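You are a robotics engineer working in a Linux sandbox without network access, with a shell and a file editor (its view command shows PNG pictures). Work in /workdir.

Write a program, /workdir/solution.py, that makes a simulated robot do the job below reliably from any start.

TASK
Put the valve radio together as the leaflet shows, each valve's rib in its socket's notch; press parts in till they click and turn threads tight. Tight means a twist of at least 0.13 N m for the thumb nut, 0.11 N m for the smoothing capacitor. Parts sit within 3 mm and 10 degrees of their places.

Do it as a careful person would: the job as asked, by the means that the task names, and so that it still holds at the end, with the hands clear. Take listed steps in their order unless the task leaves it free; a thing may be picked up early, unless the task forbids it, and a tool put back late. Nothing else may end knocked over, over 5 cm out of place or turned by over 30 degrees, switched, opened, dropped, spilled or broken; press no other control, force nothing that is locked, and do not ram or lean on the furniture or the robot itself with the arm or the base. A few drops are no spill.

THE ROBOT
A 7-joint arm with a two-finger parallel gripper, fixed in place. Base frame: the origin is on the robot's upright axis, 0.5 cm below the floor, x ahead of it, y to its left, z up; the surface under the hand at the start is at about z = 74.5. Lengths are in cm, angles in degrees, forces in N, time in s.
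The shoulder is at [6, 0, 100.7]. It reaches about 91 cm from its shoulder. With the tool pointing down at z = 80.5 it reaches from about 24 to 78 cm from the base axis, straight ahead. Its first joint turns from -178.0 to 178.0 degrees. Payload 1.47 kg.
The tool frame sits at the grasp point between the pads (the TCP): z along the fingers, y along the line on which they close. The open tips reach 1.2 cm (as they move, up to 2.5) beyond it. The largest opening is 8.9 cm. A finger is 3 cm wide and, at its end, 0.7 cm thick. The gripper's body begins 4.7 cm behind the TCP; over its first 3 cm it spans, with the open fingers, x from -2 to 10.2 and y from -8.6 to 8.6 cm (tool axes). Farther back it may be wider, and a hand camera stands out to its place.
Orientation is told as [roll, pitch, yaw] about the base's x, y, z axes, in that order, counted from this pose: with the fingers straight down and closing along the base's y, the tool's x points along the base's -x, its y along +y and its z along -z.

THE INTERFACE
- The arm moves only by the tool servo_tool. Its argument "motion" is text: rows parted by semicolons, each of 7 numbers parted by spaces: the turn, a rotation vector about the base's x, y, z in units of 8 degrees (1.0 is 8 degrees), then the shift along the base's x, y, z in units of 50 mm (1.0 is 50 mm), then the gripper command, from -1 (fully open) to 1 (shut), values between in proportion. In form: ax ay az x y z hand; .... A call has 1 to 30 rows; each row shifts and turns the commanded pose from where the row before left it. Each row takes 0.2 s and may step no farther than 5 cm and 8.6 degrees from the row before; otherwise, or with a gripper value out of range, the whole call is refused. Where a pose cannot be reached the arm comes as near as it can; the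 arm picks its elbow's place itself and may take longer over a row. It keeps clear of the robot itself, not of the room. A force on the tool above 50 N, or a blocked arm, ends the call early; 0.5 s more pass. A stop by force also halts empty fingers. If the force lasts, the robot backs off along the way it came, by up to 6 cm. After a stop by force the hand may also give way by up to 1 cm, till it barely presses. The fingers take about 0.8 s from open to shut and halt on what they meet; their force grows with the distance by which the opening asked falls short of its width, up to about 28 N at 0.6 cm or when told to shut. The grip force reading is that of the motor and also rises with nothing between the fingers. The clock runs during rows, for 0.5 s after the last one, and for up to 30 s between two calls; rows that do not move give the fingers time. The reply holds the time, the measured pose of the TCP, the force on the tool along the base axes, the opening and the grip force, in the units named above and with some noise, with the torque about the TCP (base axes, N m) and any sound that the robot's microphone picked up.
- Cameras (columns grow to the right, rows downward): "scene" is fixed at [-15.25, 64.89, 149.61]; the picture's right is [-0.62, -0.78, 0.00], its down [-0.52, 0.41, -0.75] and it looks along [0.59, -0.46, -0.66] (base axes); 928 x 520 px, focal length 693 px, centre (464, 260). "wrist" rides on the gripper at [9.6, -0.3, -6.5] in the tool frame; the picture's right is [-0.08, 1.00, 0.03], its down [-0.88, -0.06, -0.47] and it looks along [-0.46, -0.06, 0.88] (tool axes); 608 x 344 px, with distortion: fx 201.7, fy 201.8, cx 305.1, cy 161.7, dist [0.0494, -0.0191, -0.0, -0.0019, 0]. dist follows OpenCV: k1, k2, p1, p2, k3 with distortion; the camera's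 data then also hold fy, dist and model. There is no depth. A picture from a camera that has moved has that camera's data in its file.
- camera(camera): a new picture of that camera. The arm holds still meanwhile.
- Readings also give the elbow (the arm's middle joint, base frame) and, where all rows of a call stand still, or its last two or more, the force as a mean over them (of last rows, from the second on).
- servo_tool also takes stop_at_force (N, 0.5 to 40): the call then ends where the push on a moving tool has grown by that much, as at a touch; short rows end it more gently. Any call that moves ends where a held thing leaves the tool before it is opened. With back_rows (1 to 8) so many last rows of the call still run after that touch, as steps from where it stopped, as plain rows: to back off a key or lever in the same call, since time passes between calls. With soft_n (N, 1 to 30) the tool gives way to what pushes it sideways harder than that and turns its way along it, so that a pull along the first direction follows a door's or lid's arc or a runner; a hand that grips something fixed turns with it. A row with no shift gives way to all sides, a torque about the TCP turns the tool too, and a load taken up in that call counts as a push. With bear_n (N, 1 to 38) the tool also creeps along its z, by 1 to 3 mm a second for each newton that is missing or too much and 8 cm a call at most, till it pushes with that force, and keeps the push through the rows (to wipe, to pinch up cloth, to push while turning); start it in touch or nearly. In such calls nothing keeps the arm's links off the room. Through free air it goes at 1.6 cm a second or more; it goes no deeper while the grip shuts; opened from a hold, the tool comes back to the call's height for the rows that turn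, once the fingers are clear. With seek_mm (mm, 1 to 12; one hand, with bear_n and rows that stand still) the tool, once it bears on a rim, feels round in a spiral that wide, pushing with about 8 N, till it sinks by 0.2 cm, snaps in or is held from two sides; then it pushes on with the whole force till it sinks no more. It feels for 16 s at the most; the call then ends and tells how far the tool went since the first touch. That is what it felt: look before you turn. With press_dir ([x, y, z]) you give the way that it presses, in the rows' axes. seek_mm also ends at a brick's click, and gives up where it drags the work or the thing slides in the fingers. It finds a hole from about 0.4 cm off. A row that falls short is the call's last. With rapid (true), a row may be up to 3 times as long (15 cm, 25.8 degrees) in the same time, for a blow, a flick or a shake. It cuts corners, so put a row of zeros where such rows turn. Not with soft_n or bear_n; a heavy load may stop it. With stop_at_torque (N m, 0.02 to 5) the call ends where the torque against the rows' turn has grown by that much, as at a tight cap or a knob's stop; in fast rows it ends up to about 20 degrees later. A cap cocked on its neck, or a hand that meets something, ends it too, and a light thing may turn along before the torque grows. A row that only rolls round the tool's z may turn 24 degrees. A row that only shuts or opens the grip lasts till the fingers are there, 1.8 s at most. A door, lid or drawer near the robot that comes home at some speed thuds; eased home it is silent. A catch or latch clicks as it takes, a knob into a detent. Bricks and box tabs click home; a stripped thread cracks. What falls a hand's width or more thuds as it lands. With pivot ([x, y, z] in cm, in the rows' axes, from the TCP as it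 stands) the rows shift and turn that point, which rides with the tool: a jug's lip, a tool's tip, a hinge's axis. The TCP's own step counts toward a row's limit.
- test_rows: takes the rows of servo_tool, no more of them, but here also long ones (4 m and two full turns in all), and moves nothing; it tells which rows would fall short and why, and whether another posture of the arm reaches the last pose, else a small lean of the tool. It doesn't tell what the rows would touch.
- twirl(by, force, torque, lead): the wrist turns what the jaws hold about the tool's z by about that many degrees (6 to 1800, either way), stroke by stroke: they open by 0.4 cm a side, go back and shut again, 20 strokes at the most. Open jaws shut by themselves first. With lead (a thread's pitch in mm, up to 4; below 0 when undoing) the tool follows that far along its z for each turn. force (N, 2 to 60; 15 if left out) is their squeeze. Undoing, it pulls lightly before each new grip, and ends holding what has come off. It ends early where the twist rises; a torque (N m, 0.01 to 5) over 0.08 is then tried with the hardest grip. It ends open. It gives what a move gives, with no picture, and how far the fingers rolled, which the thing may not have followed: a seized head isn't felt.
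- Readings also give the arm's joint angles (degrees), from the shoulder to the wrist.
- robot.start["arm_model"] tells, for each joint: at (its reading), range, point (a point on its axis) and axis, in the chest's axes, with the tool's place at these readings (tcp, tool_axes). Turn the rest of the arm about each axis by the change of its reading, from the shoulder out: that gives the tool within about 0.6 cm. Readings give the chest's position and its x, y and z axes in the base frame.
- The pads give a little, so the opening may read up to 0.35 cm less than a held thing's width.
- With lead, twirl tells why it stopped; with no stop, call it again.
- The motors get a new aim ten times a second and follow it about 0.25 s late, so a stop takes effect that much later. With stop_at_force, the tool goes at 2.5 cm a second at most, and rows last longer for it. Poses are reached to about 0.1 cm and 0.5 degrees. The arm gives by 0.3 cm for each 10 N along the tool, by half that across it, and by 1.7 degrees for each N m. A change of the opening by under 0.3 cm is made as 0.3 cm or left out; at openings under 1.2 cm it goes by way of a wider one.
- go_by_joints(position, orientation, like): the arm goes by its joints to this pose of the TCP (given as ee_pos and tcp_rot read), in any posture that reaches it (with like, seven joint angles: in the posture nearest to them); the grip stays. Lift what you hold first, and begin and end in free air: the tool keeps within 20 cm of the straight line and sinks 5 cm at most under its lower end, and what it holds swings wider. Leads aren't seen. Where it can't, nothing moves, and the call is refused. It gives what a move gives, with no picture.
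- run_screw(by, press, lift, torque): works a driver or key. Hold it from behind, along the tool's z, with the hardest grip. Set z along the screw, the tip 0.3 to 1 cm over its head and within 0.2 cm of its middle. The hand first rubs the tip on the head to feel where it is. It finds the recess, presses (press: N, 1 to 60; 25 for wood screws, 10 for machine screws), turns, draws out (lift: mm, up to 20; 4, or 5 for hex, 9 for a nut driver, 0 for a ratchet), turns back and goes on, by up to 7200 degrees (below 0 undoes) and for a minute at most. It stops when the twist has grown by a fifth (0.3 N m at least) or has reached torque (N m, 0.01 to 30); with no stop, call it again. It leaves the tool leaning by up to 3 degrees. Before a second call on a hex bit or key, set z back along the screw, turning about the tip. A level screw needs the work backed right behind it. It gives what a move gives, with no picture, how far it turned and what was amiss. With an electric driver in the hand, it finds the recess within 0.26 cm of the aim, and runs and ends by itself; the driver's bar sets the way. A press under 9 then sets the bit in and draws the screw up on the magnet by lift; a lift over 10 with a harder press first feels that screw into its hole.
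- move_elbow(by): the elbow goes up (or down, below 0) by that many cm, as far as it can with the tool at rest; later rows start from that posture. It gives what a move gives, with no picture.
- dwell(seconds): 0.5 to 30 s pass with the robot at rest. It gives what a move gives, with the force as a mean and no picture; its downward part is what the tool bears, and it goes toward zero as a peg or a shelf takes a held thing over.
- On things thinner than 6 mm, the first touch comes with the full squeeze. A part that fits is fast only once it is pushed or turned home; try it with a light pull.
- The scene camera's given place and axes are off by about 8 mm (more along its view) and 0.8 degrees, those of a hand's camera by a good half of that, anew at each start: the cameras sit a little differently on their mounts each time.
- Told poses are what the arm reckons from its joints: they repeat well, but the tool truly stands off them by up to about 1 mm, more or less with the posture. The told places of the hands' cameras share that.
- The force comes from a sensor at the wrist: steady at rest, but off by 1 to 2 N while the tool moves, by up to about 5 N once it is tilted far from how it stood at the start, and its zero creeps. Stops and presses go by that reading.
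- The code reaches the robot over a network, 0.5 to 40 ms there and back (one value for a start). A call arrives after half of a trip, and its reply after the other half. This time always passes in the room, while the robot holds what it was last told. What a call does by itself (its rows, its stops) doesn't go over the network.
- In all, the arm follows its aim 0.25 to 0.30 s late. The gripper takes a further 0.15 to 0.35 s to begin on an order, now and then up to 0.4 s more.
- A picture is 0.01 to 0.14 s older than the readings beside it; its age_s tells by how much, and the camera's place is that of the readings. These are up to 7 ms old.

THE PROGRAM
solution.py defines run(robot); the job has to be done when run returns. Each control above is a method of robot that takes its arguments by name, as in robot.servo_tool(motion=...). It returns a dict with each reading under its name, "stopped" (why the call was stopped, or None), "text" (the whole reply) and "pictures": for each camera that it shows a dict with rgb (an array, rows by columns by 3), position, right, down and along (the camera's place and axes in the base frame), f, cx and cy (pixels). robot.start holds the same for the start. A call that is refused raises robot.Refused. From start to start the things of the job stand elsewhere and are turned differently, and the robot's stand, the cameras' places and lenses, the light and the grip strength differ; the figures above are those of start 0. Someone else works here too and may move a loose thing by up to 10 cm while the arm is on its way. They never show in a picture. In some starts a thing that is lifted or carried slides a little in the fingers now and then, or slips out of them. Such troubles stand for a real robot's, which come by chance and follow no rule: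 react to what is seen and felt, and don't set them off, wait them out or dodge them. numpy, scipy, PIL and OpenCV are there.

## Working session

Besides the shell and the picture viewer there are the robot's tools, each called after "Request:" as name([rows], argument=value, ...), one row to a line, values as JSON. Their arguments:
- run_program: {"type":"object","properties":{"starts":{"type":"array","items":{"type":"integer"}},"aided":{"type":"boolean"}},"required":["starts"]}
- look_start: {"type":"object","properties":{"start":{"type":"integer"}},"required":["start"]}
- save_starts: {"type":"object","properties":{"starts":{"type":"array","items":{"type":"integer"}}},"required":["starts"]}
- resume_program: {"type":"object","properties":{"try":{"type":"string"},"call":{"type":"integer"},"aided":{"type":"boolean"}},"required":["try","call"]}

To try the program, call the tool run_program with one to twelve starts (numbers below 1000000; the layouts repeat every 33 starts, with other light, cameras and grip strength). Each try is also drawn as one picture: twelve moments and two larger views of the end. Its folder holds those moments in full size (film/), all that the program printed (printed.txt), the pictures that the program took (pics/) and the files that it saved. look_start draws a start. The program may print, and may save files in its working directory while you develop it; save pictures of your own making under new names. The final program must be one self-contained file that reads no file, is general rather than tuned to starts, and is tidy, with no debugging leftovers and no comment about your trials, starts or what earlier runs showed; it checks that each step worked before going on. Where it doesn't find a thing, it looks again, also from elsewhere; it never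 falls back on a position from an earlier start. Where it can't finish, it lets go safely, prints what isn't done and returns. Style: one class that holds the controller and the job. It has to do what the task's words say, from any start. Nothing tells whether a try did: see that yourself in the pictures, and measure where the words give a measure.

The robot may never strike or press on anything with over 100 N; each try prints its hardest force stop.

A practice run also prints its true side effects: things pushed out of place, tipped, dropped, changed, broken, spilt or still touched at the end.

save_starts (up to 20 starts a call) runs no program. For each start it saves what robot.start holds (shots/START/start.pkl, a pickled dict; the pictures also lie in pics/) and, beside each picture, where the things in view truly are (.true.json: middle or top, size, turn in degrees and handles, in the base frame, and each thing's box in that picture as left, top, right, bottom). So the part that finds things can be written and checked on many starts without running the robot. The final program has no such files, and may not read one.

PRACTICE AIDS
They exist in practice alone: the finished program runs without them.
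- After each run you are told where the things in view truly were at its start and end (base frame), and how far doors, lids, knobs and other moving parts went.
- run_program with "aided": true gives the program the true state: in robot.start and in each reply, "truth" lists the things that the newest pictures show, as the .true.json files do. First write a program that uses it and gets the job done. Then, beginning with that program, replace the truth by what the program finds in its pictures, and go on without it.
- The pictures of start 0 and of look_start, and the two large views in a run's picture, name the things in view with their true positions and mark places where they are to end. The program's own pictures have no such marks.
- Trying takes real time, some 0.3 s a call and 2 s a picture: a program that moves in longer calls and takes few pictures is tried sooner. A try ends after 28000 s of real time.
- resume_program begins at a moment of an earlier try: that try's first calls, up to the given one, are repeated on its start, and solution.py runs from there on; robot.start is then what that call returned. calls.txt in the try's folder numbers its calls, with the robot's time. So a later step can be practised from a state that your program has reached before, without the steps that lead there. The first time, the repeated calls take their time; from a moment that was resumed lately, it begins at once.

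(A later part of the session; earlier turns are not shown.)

```bash
cd /workdir && cat src/g_survey.py src/h_parts.py src/z_dev.py
```

```text
    # ---- finding the things

    def spot_at(self, radius, bearing):
        """The point of the table at that distance and bearing from the shoulder."""
        return np.r_[self.shoulder[:2], self.table] + radius * turn(Z, bearing)[:3, 0]

    def calibrate(self, pictures, reaches):
        """Fits the chassis's place and size, the table's height and the camera's mount at once."""
        pose, scale, mount = self.chassis.pose, self.scale, self.eye_fix

        def bracket(x):
            return mount @ shift(x[5:8]) @ turn(x[8:11])

        def place(x, picture):
            moved = shift(x[:3]) @ pose @ turn(Z, x[3])
            return inv(picture.told @ bracket(x)) @ moved @ grow(scale + x[4])

        fit = fit_edges(pictures, MODELS["chassis"], place,
                        [self.around(picture, self.chassis) for picture in pictures],
                        [1, 1, 1, 3, 0.03, 0.3, 0.3, 0.7, 0.3, 0.3, 0.3], self.palette, reaches)
        self.chassis.pose = shift(fit.x[:3]) @ pose @ turn(Z, fit.x[3])
        self.table, self.scale, self.eye_fix = self.chassis.pose[2, 3], scale + fit.x[4], bracket(fit.x)
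        for picture in pictures:
            self.develop(picture)
        log("calibrate", fit.support, fit.x, fit.doubt * 10)  #dev
        return fit.support

    def balance(self, pictures):
        """Takes the colour cast from the grey deck, then the colour of the table round it."""
        grid = level_grid((0, 0), 40, 0.5, 0)
        edge = (np.abs(grid[..., :2]) - (18, 10)).max(-1)
        grid[edge < 0, 2] = DECK
        plan, weight = plan_view(pictures, [np.float32(picture.rgb) for picture in pictures],
                                 apply(self.chassis.pose, grid * self.scale))
        deck = np.median(plan[(edge < -1) & (weight > 0.01)], 0)
        self.gain = (COLOURS[PAINT["deck"]] + 20) / (deck + 20)
        beside = (edge > 3) & (np.abs(grid[..., 1] - 5) < 15) & (weight > 0.001)
        table = commonest(true_colours(cv2.blur(plan, (3, 3))[beside], self.gain))
        self.palette = palette_of(np.vstack([table, COLOURS[1:]]))
        self.chart = likeness_chart(table)
        for picture in pictures:
            self.develop(picture)

    def find_chassis(self):
        pictures, self.things, self.unknown_height = [], [], 30.0
        for radius, bearings in ((40, (60, 15, -30)), (52, (-55, -10, 35, 80))):
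            pictures += [self.look_at(self.spot_at(radius, bearing), 44) for bearing in bearings]
            score, pose = spot_chassis(pictures, self.shoulder, self.table, self.palette)
            log("chassis", score, pose[:3, 3], heading(pose[:3, 0]))  #dev
            if score > 0.5:
                break
        else:
            raise RuntimeError("the chassis was not found")
        self.chassis = Record(kind="chassis", pose=pose)
        walls = [Record(kind="wall", pose=pose @ turn(Z, angle)) for angle in (-15, 15)]
        self.things = [self.chassis] + walls
        self.balance(pictures)
        self.calibrate(pictures, (5, 3, 2))
        keep("high", pictures)  #dev
        pose, along = self.chassis.pose, heading(self.chassis.pose[:3, 0])
        fronts = [self.look_at(apply(pose, (side * 4, 14, 8)), 42, along - 90 + side * 25, 40)
                  for side in (1, 0, -1)]
        score, sheet = spot_leaflet(fronts, pose)
        self.things.append(Record(kind="leaflet", pose=sheet))
        self.unknown_height = 9.0
        close = [self.look_at(apply(pose, (x, 1, DECK)), 19, along + bearing, slant, along + spin)
                 for x, bearing, slant, spin in ((-7, 225, 40, 225), (-3, 180, 20, 180), (0, 90, 25, 90),
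                                                 (3, 0, 20, 0), (5, -45, 40, -45))]
        self.things.pop()
        self.balance(pictures + close)
        if not any(self.calibrate(pictures + fronts + close, (reach, 10, 6, 3, 2)) > 0.6
                   for reach in (14, 20, 28)):
            raise RuntimeError("the chassis does not look as it should")
        self.leaflet = Record(kind="leaflet", pose=spot_leaflet(fronts, self.chassis.pose)[1])
        self.things.append(self.leaflet)
        log("leaflet", score, inv(self.chassis.pose) @ self.leaflet.pose[:, 3])  #dev
        keep("fronts", fronts); keep("close", close)  #dev
        self.overview = [self.develop(picture) for picture in pictures]
        self.map_table(self.overview)

    def middle(self, thing):
        return apply(thing.pose, MODELS[thing.kind].middle * self.scale)

    def refine(self, thing, pictures, reaches=(9, 5, 3, 2), spread=None, frame=None):
        """A thing's pose as the pictures show it, with a grade from 0 to 1 for how well it fits."""
        model, size, middle = MODELS[thing.kind], grow(self.scale), self.middle(thing)
        if len(pictures) > 1:
            pictures = [p for p in pictures if sample(p, p.cover, middle[None, None])[1].all()]
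        pictures = sorted(pictures, key=lambda p: norm(p.pose[:3, 3] - middle))[:4]
        if not pictures:
            return Record(kind=thing.kind, pose=thing.pose, grade=0.0, support=0.0, views=0)
        others = [self.around(picture, thing) for picture in pictures]
        if spread is None:
            tilt = 0.01 if lean(thing.pose[:3, 2]) < 1 else 6
            askew = self.on_deck(middle) or (thing.kind == "dial" and self.setbacks)
            spread = (1, 1, 0.8, 15, 15, 12) if askew else (1, 1, 0.2, tilt, tilt, 12)
        frame = shift(middle) if frame is None else frame

        def moved(x):
            return frame @ shift(x[:3]) @ turn(x[3:]) @ inv(frame) @ thing.pose

        paints, colours = colours_seen(pictures, model, thing.pose @ size, others)
        local = self.palette.colours.copy()
        for paint in np.unique(paints):
            local[paint] = 0.3 * local[paint] + 0.7 * np.median(colours[paints == paint], 0)
        fit = fit_edges(pictures, model, lambda x, picture: inv(picture.pose) @ moved(x) @ size,
                        others, spread, palette_of(local), reaches)
        paints, colours = colours_seen(pictures, model, moved(fit.x) @ size, others)
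        grade = fit.support * agreement(paints, colours, self.chart)
        return Record(kind=thing.kind, pose=moved(fit.x), grade=grade, support=fit.support, views=len(pictures), fit=fit)  #dev
        return Record(kind=thing.kind, pose=moved(fit.x), grade=grade, support=fit.support,
                      views=len(pictures))

    def map_table(self, pictures):
        """Notes where the table is bare, and how far each point lies inside its edge."""
        self.plan = level_grid(self.chassis.pose[:2, 3], 75, 0.5, self.table)
        image = plan_view(pictures, [picture.image for picture in pictures], self.plan, 16)[0]
        miss = (tones(cv2.blur(image, (3, 3))) - tones(self.palette.colours[0])) / (0.6, 0.09, 0.12)
        labels = ndimage.label(ndimage.binary_opening(norm(miss) < 1, iterations=3))[0]
        bare = labels == np.bincount(labels[labels > 0]).argmax()
        top = cv2.fillConvexPoly(0 * np.uint8(bare), cv2.convexHull(cv2.findNonZero(np.uint8(bare))), 1)
        self.inland = (ndimage.distance_transform_edt(top) - ndimage.distance_transform_edt(1 - top)) / 2

    def from_edge(self, points):
        at = (points - self.plan[0, 0]) / 0.5
        return ndimage.map_coordinates(self.inland, [at[..., 1], at[..., 0]], order=1, mode="nearest")

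    def over(self, thing, points):
        """Which of the points lie within a thing's outline, as seen from above."""
        local = apply(inv(thing.pose), points)[..., :2] / self.scale
        return np.all(np.abs(local) < MODELS[thing.kind].high[:2], -1)

    def on_deck(self, points):
        return self.over(self.chassis, points)

    def grounds(self, grid, fallen=False):
        """What a part may rest on: paint, height, and the points of the grid that are open."""
        behind = apply(inv(self.leaflet.pose), grid)
        hidden = (behind[..., 2] < 1) & (np.abs(behind[..., 0]) < 25.5)
        grounds = [("table", 0.0, (self.from_edge(grid) > 0.4) & ~hidden)]
        for thing in self.things:
            if thing.kind == "block":
                grounds.append(("wood", BLOCK_TOP, self.over(thing, grid)))
            elif fallen and thing.kind == "chassis":
                grounds.append(("deck", DECK + 0.3, self.over(thing, grid)))
            elif fallen and thing.kind == "dial" and hasattr(thing, "seat"):
                grounds.append(("brown", 7.9, self.over(thing, grid)))
        for _, height, inside in grounds:
            points = grid.reshape(-1, 1, 3) + (height * self.scale + 1.6) * Z
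            inside &= self.room(points, 0.0, slack=99).reshape(inside.shape) > 0.4
        return [ground for ground in grounds if ground[2].any()]

    def foreseen(self, picture, codes):
        """For each pixel, from 0 to 1: how well its colour suits what is known to be about there."""
        scene = [self.shown(picture, thing) for thing in self.things
                 if thing.kind not in ("leaflet", "wall")]
        paints = cast(scene, self.lens.rays.reshape(-1, 3))[1].reshape(self.lens.rays.shape[:2])
        paints = cv2.resize(np.uint8(paints), self.lens.size, interpolation=cv2.INTER_NEAREST)
        return np.max([self.chart[np.roll(paints, step, (0, 1)), codes]
                       for step in itertools.product((-2, 2), repeat=2)], 0)

    def candidates(self, kinds, pictures, middle, half, spare=2, fallen=False):
        """Graded guesses, the best first, at parts of these kinds round a point of the table."""
        grid = level_grid(middle, half, 0.3 if half > 9 else 0.2, self.table)
        codes = [colour_codes(picture.image) for picture in pictures]
        novel = [1 - 0.85 * self.foreseen(*pair) for pair in zip(pictures, codes)]

        @functools.cache
        def layer(paint, height):
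            maps = [self.chart[paint, code] * weight for code, weight in zip(codes, novel)]
            return plan_view(pictures, maps, grid + height * Z, 2 if "dial" in kinds else 6)[0]

        found = []
        grounds = self.grounds(grid, fallen) if pictures else []
        for kind, (ground, floor, allowed) in itertools.product(set(kinds), grounds):
            count = kinds.count(kind) + spare * (ground in ("table", "deck"))
            for rest, odds in stances(kind, ground, fallen):
                rest = grow(self.scale) @ shift(floor * Z) @ rest
                for score, pose in propose(kind, rest, layer, grid, allowed,
                                           self.palette.contrast[PAINT[ground]], count):
                    guess = self.refine(Record(kind=kind, pose=pose @ grow(1 / self.scale)), pictures)
                    guess.rank = guess.grade * score * odds
                    guess.score = score  #dev
                    found.append(guess)
        return sorted(found, key=lambda guess: -guess.rank)

    def missing(self):
        kinds = list(KIT)
        for thing in self.things:
            if thing.kind in kinds:
                kinds.remove(thing.kind)
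        return kinds

    def is_new(self, guess):
        """Whether a guess is of a missing kind and clear of the things that are known."""
        model = MODELS[guess.kind]
        spine = np.linspace(0.2, 0.8, 3)[:, None] * (model.high - model.low) * Z + model.low * Z
        spine = apply(guess.pose, spine * self.scale)[None]
        below = [thing for thing in self.things if thing.kind in ("block", "chassis")]
        return guess.kind in self.missing() and self.room(spine, 0.0, below, 99)[0] > 0

    def take_stock(self, pictures, middle, half):
        """Adds the missing things that the pictures show; a doubtful one gets a close look."""
        for least, kinds, spare in ((0.5, LARGE, 2), (0.1, LARGE, 2), (0.52, KIT, 2), (0.2, KIT, 3),
                                    (0.1, KIT, 5)):
            kinds, misses = [kind for kind in self.missing() if kind in kinds], []
            for guess in kinds and self.candidates(kinds, pictures, middle, half, spare,
                                                   self.setbacks > 0):
                at = self.middle(guess)
                tried = [norm(at - place) < 3 for kind, place in misses if kind == guess.kind]
                if guess.grade > least and self.is_new(guess) and not any(tried) and len(tried) < 3:
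                    if guess.grade < 0.5 or guess.views < 2 or guess.kind == "clear":
                        misses.append((guess.kind, at))
                        guess = self.close_look(guess)
                    if guess and self.is_new(guess):
                        self.things.append(guess)
                        log("stock", guess.kind, guess.grade, self.middle(guess), lean(guess.pose[:3, 2]))  #dev

    def close_views(self, thing):
        """Pictures from near by, towards a lying part's two ends or from both sides."""
        middle, axis = self.middle(thing), thing.pose[:3, 2]
        bearing = heading(axis) if lean(axis) > 45 else heading(middle - self.shoulder) + 90
        away = 13 + 0.6 * norm(MODELS[thing.kind].high - MODELS[thing.kind].middle)
        return self.looks((middle, away, bearing, slant) for slant in (32, -32))

    def close_look(self, guess, again=True):
        """The thing that is near a guess, if close pictures show one of its kind."""
        known = any(guess is thing for thing in self.things)
        self.things.append(guess)
        pictures = self.close_views(guess)
        self.forget(guess)
        large = guess.kind in LARGE
        best = self.refine(guess, pictures)
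        for found in self.candidates([guess.kind], pictures, self.middle(guess), 16 if large else 7,
                                     0 if large else 1, self.setbacks > 0)[:1]:
            best = found if found.grade > best.grade - 0.1 else best
        keep_look(self, guess, pictures, best)  #dev
        aslant = abs(best.pose[:3, 2] @ guess.pose[:3, 2]) < 0.8
        moved = aslant or norm(self.middle(best) - self.middle(guess)) > 2
        if best.grade < LEAST_GRADE.get(guess.kind, 0.33) * (0.7 if known and not moved else 1):
            return None
        best.pictures = pictures
        return self.close_look(best, False) if again and moved else best

    def survey(self, offset=0.0):
        """Looks over the table round the chassis, row by row, for whatever is missing."""
        spots = [(x * way + offset, y + offset / 2, 0) for y, way in ((-10, 1), (7, -1), (24, 1))
                 for x in (-46, -24, -2, 20, 42)]
        pictures = self.looks((spot, 26) for spot in apply(self.chassis.pose, spots))
        self.map_table(pictures + self.overview)
        if not offset: keep("low", pictures); keep_state(self)  #dev
        self.take_stock(pictures, self.chassis.pose[:3, 3], 64)

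import pickle as _pk, time as _tm
_T0 = _tm.time(); _LOG = [None]; _B = [None]; _N = [0]
np.set_printoptions(precision=2, suppress=True, linewidth=200)
def log(*a):
    if _LOG[0] is None: print(*[round(float(x), 2) if isinstance(x, (float, np.floating)) else x for x in a]); return
    print("[%d %.0f/%.0f]" % (_N[0], _B[0].state["t"], _tm.time() - _T0), *[round(float(x), 2) if isinstance(x, (float, np.floating)) else x for x in a], file=_LOG[0], flush=True)
def keep(name, pictures):
    if _LOG[0]: _pk.dump([Record(rgb=p.rgb, told=p.told, hand=p.hand) for p in pictures], open(name + ".pkl", "wb"))
def keep_state(b, name="state"):
    class P(_pk.Pickler):
        def reducer_override(s, o):
            if isinstance(o, Record) and hasattr(o, "kind"): return Record, (), {k: v for k, v in o.__dict__.items() if k not in ("fit", "pictures")}
            return NotImplemented
    if _LOG[0]:
        with open(name + ".pkl", "wb") as f: P(f).dump({k: v for k, v in b.__dict__.items() if k not in ("robot", "chart", "overview")})
class _Spy:
    def __init__(s, r): s._r = r; s.start = r.start; s.Refused = r.Refused
    def __getattr__(s, n):
        def call(**k):
            _N[0] += 1
            try: r = getattr(s._r, n)(**k)
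            except s.Refused as e:
                _N[0] -= 1; log("REFUSED", n, _B[0].joints, np.array(k.get("like", 0)), str(e)[:60]); raise
            if "ee_pos" in r:
                extra = {a: b for a, b in r.items() if a not in _PLAIN and b is not None and not a.startswith(("stopped in", "stops so"))}
                opts = {a: b for a, b in k.items() if a not in ("motion", "position", "orientation", "like", "stop_at_force")}
                if "by as much as was asked" in str(extra.get("stopped")): del extra["stopped"]
                if extra or opts:
                    log("  >", n[:5], opts, "z %.2f F" % r["ee_pos"][2], np.round(r["force"], 1), "T", np.round(r["torque"], 2), "open %.2f" % r["opening"], extra)
                print(_N[0], n, k, "\n", r["text"], file=_TXT[0], flush=True)
            if n == "camera":
                w = r["pictures"][k["camera"]]; _pk.dump(dict(rgb=w["rgb"], told=_B[0].camera_pose(w), opening=_B[0].state["opening"], things=[Record(kind=t.kind, pose=t.pose) for t in _B[0].things], held=_B[0].held and (_B[0].held.kind, _B[0].held.grip)), open("p%04d.pkl" % _N[0], "wb"))
            if "truth" in r: _TRUTH[0] = r["truth"]; print(_N[0], r["truth"], file=_TXT[1], flush=True)
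            return r
        return call
def run(robot):
    _LOG[0] = open("log.txt", "w"); _TXT[:] = open("replies.txt", "w"), open("truth.txt", "w"); _B[0] = b = RadioBuilder(_Spy(robot))
    try: b.build()
    except Exception:
        import traceback; log("CRASH", traceback.format_exc()); print("CRASH")
    log("end"); print("real %.0f cpu %.0f" % (_tm.time() - _T0, _tm.process_time()))
def keep_look(b, guess, pictures, c):
    log("look", guess.kind, [(round(float(getattr(c, "score", -1)), 2), round(float(c.grade), 2), int(lean(c.pose[:3, 2])))], b.middle(c), c.pose[2, :3] if guess.kind == "plug" else "")
    keep_fit("look", c)
_TXT = []; _TRUTH = [None]
_PLAIN = ("t", "ee_pos", "tcp_rot", "force", "torque", "opening", "grasp_force", "joint angles", "elbow", "chest position", "chest axes", "text", "pictures", "truth", "joints allow a turn about the tool's z of", "mean force")
def _gam(im, g=0.7): return (255*(np.clip(im, 0, 255)/255.)**g).astype(np.uint8)
def keep_fit(name, seen):
    if not _LOG[0] or not hasattr(seen, "fit") or not seen.fit.views: return
    p, e = seen.fit.views[0]; px = project(p.lens, apply(inv(p.pose) @ seen.pose @ grow(_B[0].scale), e.points))
    c = (px.min(0) + px.max(0)) / 2; h = max((px.max(0) - px.min(0)).max() / 2 + 14, 25); sc = 150 / h
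    M = np.array([[sc, 0, 150 - c[0] * sc], [0, sc, 150 - c[1] * sc]]); im = cv2.warpAffine(_gam(p.image), M, (300, 300), flags=cv2.INTER_CUBIC)
    for a, b, w, n in zip(px, e.found, e.weight, e.across):
        cv2.circle(im, tuple(np.round((M @ [*a, 1]) * 4).astype(int)), 3, (0, 255, 0) if w > 0.3 and abs((a - b) @ n) < 1 else (255, 0, 255), -1, cv2.LINE_AA, 2)
    cv2.imwrite("f%04d_%s_%s.jpg" % (_N[0], name, seen.kind), im[..., ::-1])
```

```bash
cd /workdir && cat src/i_handle.py
```

```text
    def rib_scores(self, valve, picture):
        """For each turn of a valve by 3 degrees: how clearly a picture shows a white rib between
        dark flanks there. It is -1 for the sides that the picture doesn't show."""
        marks = [turn(Z, angle)[:3, 1] * -radius + z * Z for z in (1.3, 1.55, 1.8)
                 for angle, radius in ((0, 1.5), (-30, 1.2), (30, 1.2))]
        points = np.array([apply(valve.pose @ spin @ grow(self.scale), marks)
                           for spin in turn(Z, np.arange(0, 360, 3))])
        colours, shown = sample(picture, picture.image, points)
        white, left, right = colours.min(2).reshape(-1, 3, 3).mean(1).T
        seen = apply(inv(picture.pose), points[:, 0])
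        outward = unit((points[:, 0] - valve.pose[:3, 3]) * (1, 1, 0))
        sight = unit(picture.pose[:3, 3] - points[:, 0])
        shown = shown.all(1) & (cast(self.around(picture, valve), seen)[0] > 1) & (lean(sight) > 17)
        shown &= np.sum(outward * unit(sight * (1, 1, 0)), 1) > 0.72
        scores = ndimage.gaussian_filter1d(white, 1, mode="wrap") / (np.maximum(left, right) + 15)
        return np.where(shown, scores, -1)

    def find_rib(self, valve):
        """Turns a standing valve's pose to match its rib; tells whether any side showed the rib."""
        scores = np.max([self.rib_scores(valve, picture) for picture in valve.pictures], 0)
        bearings = heading(-valve.pose[:3, 1]) + np.arange(0, 360, 3)
        while scores.max() < 1.8 and scores.min() < 0:
            bearing = bearings[ndimage.gaussian_filter1d(1.0 * (scores < 0), 7, mode="wrap").argmax()]
            picture = self.look_at(valve.pose[:3, 3] + 2 * Z, 16, bearing, 38)
            tried = np.where(np.abs(wrap(bearings - bearing)) < 25, 0, -1)
            scores = np.max([scores, tried, self.rib_scores(valve, picture)], 0)
        log("rib", scores.max(), (scores > 0).mean())  #dev
        valve.pose = valve.pose @ turn(Z, 3 * scores.argmax())
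        return scores.max() > 1.45

    def read_dial(self, dial):
        """Turns the dial's pose to match its print, whose red pointer is left of the middle."""
        tries = [self.refine(Record(kind="dial", pose=dial.pose @ shift(x * X)), dial.pictures)
                 for x in (-1, 0, 1)]
        dial.pose = max(tries, key=lambda seen: seen.grade).pose
        grid = level_grid((0, 0), 1.8, 0.05, 0.5)
        face = plan_view(dial.pictures, [picture.image for picture in dial.pictures],
                         apply(dial.pose, grid * self.scale))[0].mean(0)
        red = -ndimage.gaussian_filter1d(face[:, 0] - face[:, 1], 3, order=2)
        pointer = grid[0, red.argmax(), 0]
        log("pointer", pointer, red.max(), [round(float(t.grade), 2) for t in tries])  #dev
        if not 0.45 < abs(pointer) < 1.15:
            raise RuntimeError("the dial's pointer was not seen")
        dial.pose = dial.pose @ turn(Z, 180 * (pointer > 0))
        if abs(dial.pose[2, 3] - self.table - REST_TOP) < 0.5:
            self.forget(*self.loose("rest"))
            self.things.append(Record(kind="rest", pose=shift(-REST_TOP * Z) @ dial.pose))

    def loose(self, kind):
        parts = [thing for thing in self.things if thing.kind == kind and not hasattr(thing, "seat")]
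        return sorted(parts, key=lambda p: (lean(p.pose[:3, 2]) > 20, distance(p.pose, self.tool)))

    def forget(self, *gone):
        self.things = [thing for thing in self.things if not any(thing is other for other in gone)]

    def look_round(self, middle):
        """Takes stock anew near a point, where something is not as it was."""
        middle = np.r_[middle[:2], self.table]
        along = heading(self.chassis.pose[:3, 0])
        pictures = self.looks((middle + 7 * turn(Z, bearing)[:3, 0], 26, bearing, 8)
                              for bearing in along + np.array([30, 150, 270]))
        for thing in [thing for kind in set(KIT) for thing in self.loose(kind)]:
            if norm(self.middle(thing) - middle) < 18:
                seen = self.refine(thing, pictures, (4, 3, 2))
                if seen.views > 1 and seen.grade < 0.15:
                    log("forget", thing.kind, seen.grade)  #dev
                    self.forget(thing)
        self.take_stock(pictures, middle, 24)

    def locate(self, kind):
        """A loose part of a kind, freshly seen from near by; it is searched for if it has gone."""
        for offset in (-11, 11, -5):
            if not self.loose(kind):
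                self.survey(offset)
            for part in self.loose(kind)[:1]:
                found = self.close_look(part)
                if found:
                    self.things.append(found)
                    return found
                self.look_round(self.middle(part))
        raise LookupError(f"the {kind} was not found")

    def move_chassis(self, pose):
        self.chassis.pose = pose
        for thing in self.things:
            if hasattr(thing, "seat"):
                thing.pose = pose @ thing.seat

    def fix_chassis(self, pictures, reaches=(6, 3, 2)):
        """Corrects the chassis's pose by pictures; tells whether they show it about there."""
        seen = self.refine(self.chassis, pictures, reaches, (1, 1, 0.01, 0.01, 0.01, 2))
        log("chassis", seen.grade, seen.support, (seen.pose - self.chassis.pose)[:2, 3], turn_between(self.chassis.pose, seen.pose)[2]); keep_fit("chassis", seen)  #dev
        if seen.support > 0.35:
            self.move_chassis(seen.pose)
        return seen.support > 0.35

    def check_chassis(self):
        """Looks whether the chassis is where it was, and finds it anew if it isn't."""
        middle = self.middle(self.chassis)
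        if not self.fix_chassis([self.look_at(middle, 30)]):
            pictures = [self.look_at(middle, 40, bearing, 15) for bearing in (0, 120, 240)]
            score, pose = spot_chassis(pictures, self.shoulder, self.table, self.palette)
            if score > 0.35:
                self.move_chassis(pose)
                self.fix_chassis([self.develop(picture) for picture in pictures], (6, 4, 3, 2))

    # ---- choosing grips

    def grips(self, width, height, spin, slant=0.0, bite=0.0, aside=0.0, costs=0.0):
        """Poses of the tool in a part's frame. The pads pinch it at a height on its axis, with a
        bite beyond that point; the tool is spun round the axis and slants away from it."""
        back = np.multiply.outer(tip(width * self.scale) - bite, Z)
        poses = (turn(Z, spin) @ shift(np.multiply.outer(height, self.scale * Z)) @ turn(Y, slant)
                 @ DOWN @ shift(np.multiply.outer(aside, X) - back))
        return Record(width=width * self.scale, poses=poses, costs=costs + np.zeros(len(poses)))

    def top_grips(self, part):
        """The grips that suit mounting a part. A valve's rib is to face the camera."""
        form = HANDLING[part.kind]
        if part.kind == "fuse":
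            return self.end_grips(part, (0,))
        if part.kind == "dial":
            spin, bite, aside = combos((0, 180), (0, -0.45), range(-9, 10, 3))
            return self.grips(form.width, form.tips, spin, 0, bite, aside, abs(aside) - 6 * bite)
        if part.kind in VALVES:
            spin = np.arange(40.0, 141, 10)
            return self.grips(form.width, form.tips, spin, costs=((spin - 90) / 60) ** 2)
        width = 1.12 if part.kind == "plug" else form.width
        return self.grips(width, form.tips, np.arange(0.0, 360, form.repeat))

    def end_grips(self, part, slants):
        """The grips that take a lying part by its two ends."""
        holds = [(0.1, -0.1), (0,)] if part.kind == "fuse" else [(0.4, 0.7, 1.0), (0, -0.5, 0.5)]
        spin, slant, bite, aside = combos((0, 180), slants, *holds)
        length = np.ptp(MODELS[part.kind].points[:, 2])
        grips = self.grips(length, 0, spin, slant, bite, aside, 4 * (bite.max() - bite) + abs(aside))
        level = shift(self.middle(part)) @ turn(Z, heading(part.pose[:3, 2]) + 90)
        grips.poses = inv(part.pose) @ level @ grips.poses
        return grips

    def side_grips(self, part, slants, shares=(0,)):
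        """The grips that take a part as it rests, at these slants to its axis, and by these
        shares of its length off the usual place."""
        form, lying = HANDLING[part.kind], 20 < lean(part.pose[:3, 2]) < 160
        rolls = (0, -8, 8, -16, 16, -22, 22) if lying else range(0, 360, 15)
        if part.kind == "can":
            rolls = (0,) if lying else range(0, 360, 90)
        roll, slant, flip, share, bite, aside = combos(
            rolls, slants, (-1, 1), shares, (0.3, 0.5, 0.75, 1.0, 1.3), (0, -0.4, 0.4, -0.8, 0.8))
        spin = lying * heading(part.pose[2, :2]) + roll + 90 * (1 - flip)
        height = form.side + share * MODELS[part.kind].high[2]
        costs = 1.5 / np.minimum(bite, 1.5 - abs(aside)) + lying * (roll / 12) ** 2 + 5 * abs(share)
        return self.grips(form.width, height, spin, slant * flip, bite, aside, costs)

    def handle_grips(self, width, spins):
        """The grips on the plug's handle that just keep clear of its disc."""
        spin, slant, aside = combos(spins, range(-56, 57, 8), np.arange(-0.6, 0.65, 0.05))
        sine, cosine = np.sin(np.radians(slant)), np.cos(np.radians(slant))
        bite = (0.9 * self.scale - 1.5 * np.abs(sine) + aside * sine) / cosine
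        costs = np.where(bite > -0.55, np.exp(-2 * bite) + np.abs(aside), np.inf)
        return self.grips(width, 2.8, spin, slant, bite, aside, costs)

    def seats(self, kind, place):
        """The poses that a part may have in its place on the chassis."""
        poses = (self.chassis.pose @ shift(np.multiply(place, self.scale))
                 @ turn(Z, np.arange(0, 360, HANDLING[kind].repeat)))
        costs = np.zeros(len(poses))
        if kind == "fuse":
            way, roll = combos((0, 1), (0, -10, 10, -20, 20, -30, 30))
            poses = poses[way.astype(int)] @ turn(Z, 90) @ turn(X, 90) @ turn(Z, roll)
            costs = np.abs(roll) / 10
        return Record(poses=poses, costs=costs, floor=0.0, room=-0.1)

    def free_spots(self, part, stance):
        """Poses in which a part rests, tilted as in a stance, on open table within easy reach."""
        spots = self.plan[::5, ::5].reshape(-1, 3)
        reach = norm((spots - self.shoulder)[:, :2])
        keep = (self.from_edge(spots) > 6) & (reach > 32) & (reach < 66)
        keep &= self.grounds(spots[None])[0][2][0]
        spots, reach = spots[keep], reach[keep]
        room = self.room(spots[:, None] + 1.5 * Z, 0.0, [part], 99)
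        sheet = gap_to(MODELS["leaflet"], apply(inv(self.leaflet.pose), spots + 10 * Z), 0.0)
        faults = [(8 - room) / 2, (np.abs(reach - 48) - 8) / 6, (12 - self.from_edge(spots)) / 5,
                  (18 - sheet) / 5]
        costs = norm(spots - self.middle(part)) / 30 + np.maximum(faults, 0).sum(0)
        costs[room < 3.5] = np.inf
        at, angle = combos(np.argsort(costs)[:80], range(0, 360, 20)).astype(int)
        stance = shift(-stance[:3, 3]) @ stance
        points = apply(stance, MODELS[part.kind].points * self.scale)
        rest = shift([*-points.mean(0)[:2], -points[:, 2].min()]) @ stance
        return Record(poses=shift(spots[at]) @ turn(Z, angle) @ rest, costs=costs[at],
                      floor=0.0, room=0.35)

    def rightings(self, part):
        """Grips and goals, the best first, that stand a part up where it is easily taken."""
        tilt = lean(part.pose[:3, 2])
        if part.kind == "plug":
            block = self.loose("block")[0]
            place = np.multiply((*BLOCK_HOLES["plug"], BLOCK_TOP - 0.85), self.scale)
            hole = Record(poses=block.pose @ shift(place) @ turn(Z, np.arange(0, 360, 10)),
                          costs=np.zeros(36), floor=BLOCK_TOP * self.scale, room=0.0)
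            yield self.handle_grips(1.12, (0, 180)), hole
            if tilt < 60:
                yield self.handle_grips(2.15, (90, 270)), hole
            for way in (-34, 34):
                yield self.side_grips(part, range(55, 100, 7)), self.free_spots(part, turn(X, way))
        elif tilt > 150:
            yield self.side_grips(part, range(115, 151, 7)), self.free_spots(part, turn(X, 90))
            yield self.side_grips(part, range(135, 171, 7)), self.free_spots(part, turn(X, 110))
        elif part.kind not in ("fuse", "dial"):
            slants = (0, 7, 15, 30, 45) if tilt < 20 else range(30, 66, 7)
            yield self.side_grips(part, slants), self.free_spots(part, np.eye(4))
            if part.kind in ("nut", "knob"):
                tipped = turned(part.pose, unit(np.cross(part.pose[:3, 2], Z)), tilt - 34)
                yield self.side_grips(part, range(50, 86, 7)), self.free_spots(part, tipped)

    def plan_detour(self, part, margins):
        """A plan for standing a part up, or else for laying it where that can be done."""
        spots, open_ = self.free_spots(part, part.pose), part.kind == "fuse"
        for grips, goals in self.rightings(part):
            plan = self.plan_transfer(part, grips, goals, margins)
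            if plan:
                return plan
            costs = self.grip_costs(part, grips, goals)
            if costs.min() < np.inf and not np.any(open_):
                poses = spots.poses @ grips.poses[costs.argmin()]
                joints, reached = inverse(self.arm, poses @ shift(-4 * Z))
                open_ = reached & (strain(joints) < 0.5) & (self.arm_room(joints) > 3)
                open_ &= self.hand_room(poses, grips.width + 2, [part], 9) > 1.5
        spots.costs += np.where(open_, 0, 20)
        choices = [self.side_grips(part, range(50, 141, 10))] * (part.kind != "fuse")
        choices += [self.end_grips(part, range(-60, 61, 10))] * bool(abs(part.pose[2, 2]) < 0.3)
        if part.kind != "fuse" and (self.setbacks or margins != MARGINS[0]):
            choices.append(self.side_grips(part, range(0, 181, 15), (0, -0.3, -0.15, 0.15)))
        plans = (self.plan_transfer(part, grips, spots, margins) for grips in choices)
        return next(filter(None, plans), None)

    def grip_costs(self, part, grips, goals):
        """The grips' costs, by how the tool leans and clears the ground at the part and the goals."""
        open_, shut = (hand_balls(grips.width + margin, self.eye[:3, 3]) for margin in (1.4, 0))
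        balls, costs = np.concatenate([open_, shut - (0, 0, 0, 0.1)]), grips.costs
        balls[balls[:, 3] > 1.2, 3] += 0.3
        for pose, floor in ((part.pose, 0.12), (goals.poses[0], goals.floor + 0.05)):
            tools = pose @ grips.poses
            lowest = (tools[:, 2, :3] @ balls[:, :3].T + tools[:, 2, 3:] - balls[:, 3]).min(1)
            tilt = lean(-tools[:, :3, 2])
            costs = np.where((lowest > self.table + floor) & (tilt < 72), costs + (tilt / 55) ** 2, np.inf)
        return costs

    def grip_room(self, part, width, poses):
        """The room for the open hand at poses round a part, and on its way there."""
        return np.min([self.hand_room(way, width, [part], 9)
                       for way in (poses, poses @ shift(-3 * Z))], 0)

    def plan_transfer(self, part, grips, goals, margins, most_roll=180.0):
        """A grip with which the part can be taken from where it is and left at one of the goals."""
        best, costs = None, self.grip_costs(part, grips, goals)
        spare, least = margins[0], min(margins[1], -0.1 if part.kind == "fuse" else 1)
        taking, leaving = (functools.partial(self.grip_room, part, grips.width + margin)
                           for margin in (spare, 0.9))
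        for _ in range(10):
            take = self.choose(part.pose @ grips.poses, costs, taking, least, least + 1, 4)
            if take is None or (best and take.cost > best.cost - 0.5):
                break
            grip = grips.poses[take.index]
            leave = self.choose(goals.poses @ grip, goals.costs, leaving, goals.room, 1.5, 4, most_roll)
            if leave and (best is None or take.cost + leave.cost < best.cost):
                best = Record(take=take, leave=leave, cost=take.cost + leave.cost, grip=grip,
                              width=grips.width, spare=spare, floor=goals.floor,
                              goal=goals.poses[leave.index])
            costs[norm(turn_between(grip, grips.poses)) < 7] = np.inf
        if best: log("plan", part.kind, best.cost, "lean", lean(-best.take.pose[:3, 2]), lean(-best.leave.pose[:3, 2]), "to", best.goal[:3, 3], lean(best.goal[:3, 2]))  #dev
        return best

    # ---- taking and putting down

    def open_to(self, width):
        self.held, self.width = None, min(width, WIDEST)
        self.stay()

    def rise(self, height):
        self.glide(shift(height * Z) @ self.aim, step=1.5)

    def feel_to(self, goal, force, step=0.12):
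        """Moves slowly towards a pose till something is touched; gives the way that is left."""
        self.run_rows(self.rows_through([goal], step), stop_at_force=force)
        return distance(goal, self.tool)

    def lower_to(self, goal, force, beyond=0.4):
        """Lowers the tool till it touches; gives how far above a pose that is."""
        self.feel_to(shift((self.felt_offset - beyond) * Z) @ goal, force)
        return (self.tool - goal)[2, 3] - self.felt_offset

    def take(self, part, plan):
        """Grips a part and lifts it, after a last look to see that it is still there."""
        self.open_to(plan.width + plan.spare)
        points = apply(inv(plan.grip), MODELS[part.kind].points * self.scale)
        depth = tip(self.width) - points[np.abs(points[:, 0]) < 2, 2].min(initial=0.4)
        back = shift(-np.clip(depth + 1.0, 3, 5) * Z)
        self.travel(plan.take.pose @ back, plan.take.joints)
        self.stay()
        picture = self.snap()
        seen = self.refine(part, [picture], (5, 3, 2), (0.3, 0.3, 0.01, 0.01, 0.01, 2))
        sight = unit(self.middle(part) - picture.pose[:3, 3])
        aside = norm(np.cross(self.middle(seen) - self.middle(part), sight))
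        log("last look", seen.grade, (self.middle(seen) - self.middle(part))[:2]); keep_fit("last", seen)  #dev
        ray = apply(inv(picture.pose), [self.middle(part)])
        hidden = cast(self.around(picture, part)[:-1], ray)[0][0] < 1
        hidden |= part.kind == "clear" and abs(sight @ part.pose[:3, 2]) > 0.9
        if not hidden and (seen.grade < 0.15 / (1 + self.setbacks) or aside > 0.5):
            raise RuntimeError(f"the {part.kind} has been moved")
        if self.feel_to(plan.take.pose, 6.0, 0.4) > 0.35:
            raise RuntimeError(f"the fingers met something beside the {part.kind}")
        self.stay(jaw=1.0)
        self.held, part.grip, part.width = part, inv(self.tool) @ part.pose, plan.width
        part.grip[1, 3] = inv(plan.grip)[1, 3]
        part.way_back = Record(goal=part.pose, leave=plan.take, floor=0.0)
        self.rise(3)
        self.check_grip()

    def check_grip(self):
        if abs(self.state["opening"] + 0.1 - self.held.width) > 0.4:
            raise RuntimeError(f"the {self.held.kind} is not in the fingers as it should be")

    def see_grip(self, picture):
        """Corrects by a picture how the held part sits in the fingers, in which it may have slid."""
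        part, pads = self.held, self.tool @ shift(1.5 * Z)
        part.pose = self.tool @ part.grip
        firm, slid = (self.refine(part, [picture], reaches, np.multiply((1, 0.02, 1, 0.2, 12, 0.2), play), pads)
                      for reaches, play in (((3, 2), 0.03), ((16, 10, 5, 3, 2), 0.4)))
        log("in hand", part.kind, firm.support, slid.support, (inv(self.tool) @ slid.pose - part.grip)[:3, 3], turn_between(part.grip, inv(self.tool) @ slid.pose)); keep_fit("hand", slid)  #dev
        clear = slid.support > max(1.5 * firm.support, 0.45) and part.kind != "fuse"
        if clear and distance(slid.pose, part.pose) > 0.3:
            log("SLID")  #dev
            part.pose = slid.pose
        if part.kind in VALVES:
            kind, part.kind = part.kind, "rib"
            seen = self.refine(part, [picture], (7, 5, 3, 2), (0.01,) * 5 + (12,), part.pose)
            log("rib turn", seen.support, turn_between(part.pose, seen.pose)); keep_fit("rib", seen)  #dev
            part.kind, part.pose = kind, seen.pose
        part.grip = inv(self.tool) @ part.pose

    def let_go(self, part, margin):
        self.open_to(part.width + margin)
        self.glide(self.aim @ shift(-4.5 * Z), step=1.5)

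    def put_down(self, part, plan, height=7.0):
        """Leaves the held part at the plan's goal, on the table or in the block's hole."""
        goal = plan.goal @ inv(part.grip)
        self.travel(shift(height * Z) @ goal, plan.leave.joints)
        self.check_grip()
        if self.feel_to(shift(1.4 * Z) @ goal, 5, 0.45) > 1.2:
            self.lost = plan.goal[:3, 3]
            raise RuntimeError(f"something is in the way of the {part.kind}")
        left = self.lower_to(goal, 2.5, 0.7)
        for offset in (0.12, -0.12, 0.24, -0.24, 0.36, -0.36) * bool(plan.floor):
            log("hole", left)  #dev
            if left < 0.45:
                break
            aim = shift(offset * plan.goal[:3, 0]) @ goal
            self.glide(shift(0.4 * Z) @ self.aim, shift((left + 0.4) * Z) @ aim, step=0.3)
            left = self.lower_to(aim, 2.5)
        log("put down", left)  #dev
        part.pose = self.tool @ part.grip
        self.let_go(part, 1.4)
```

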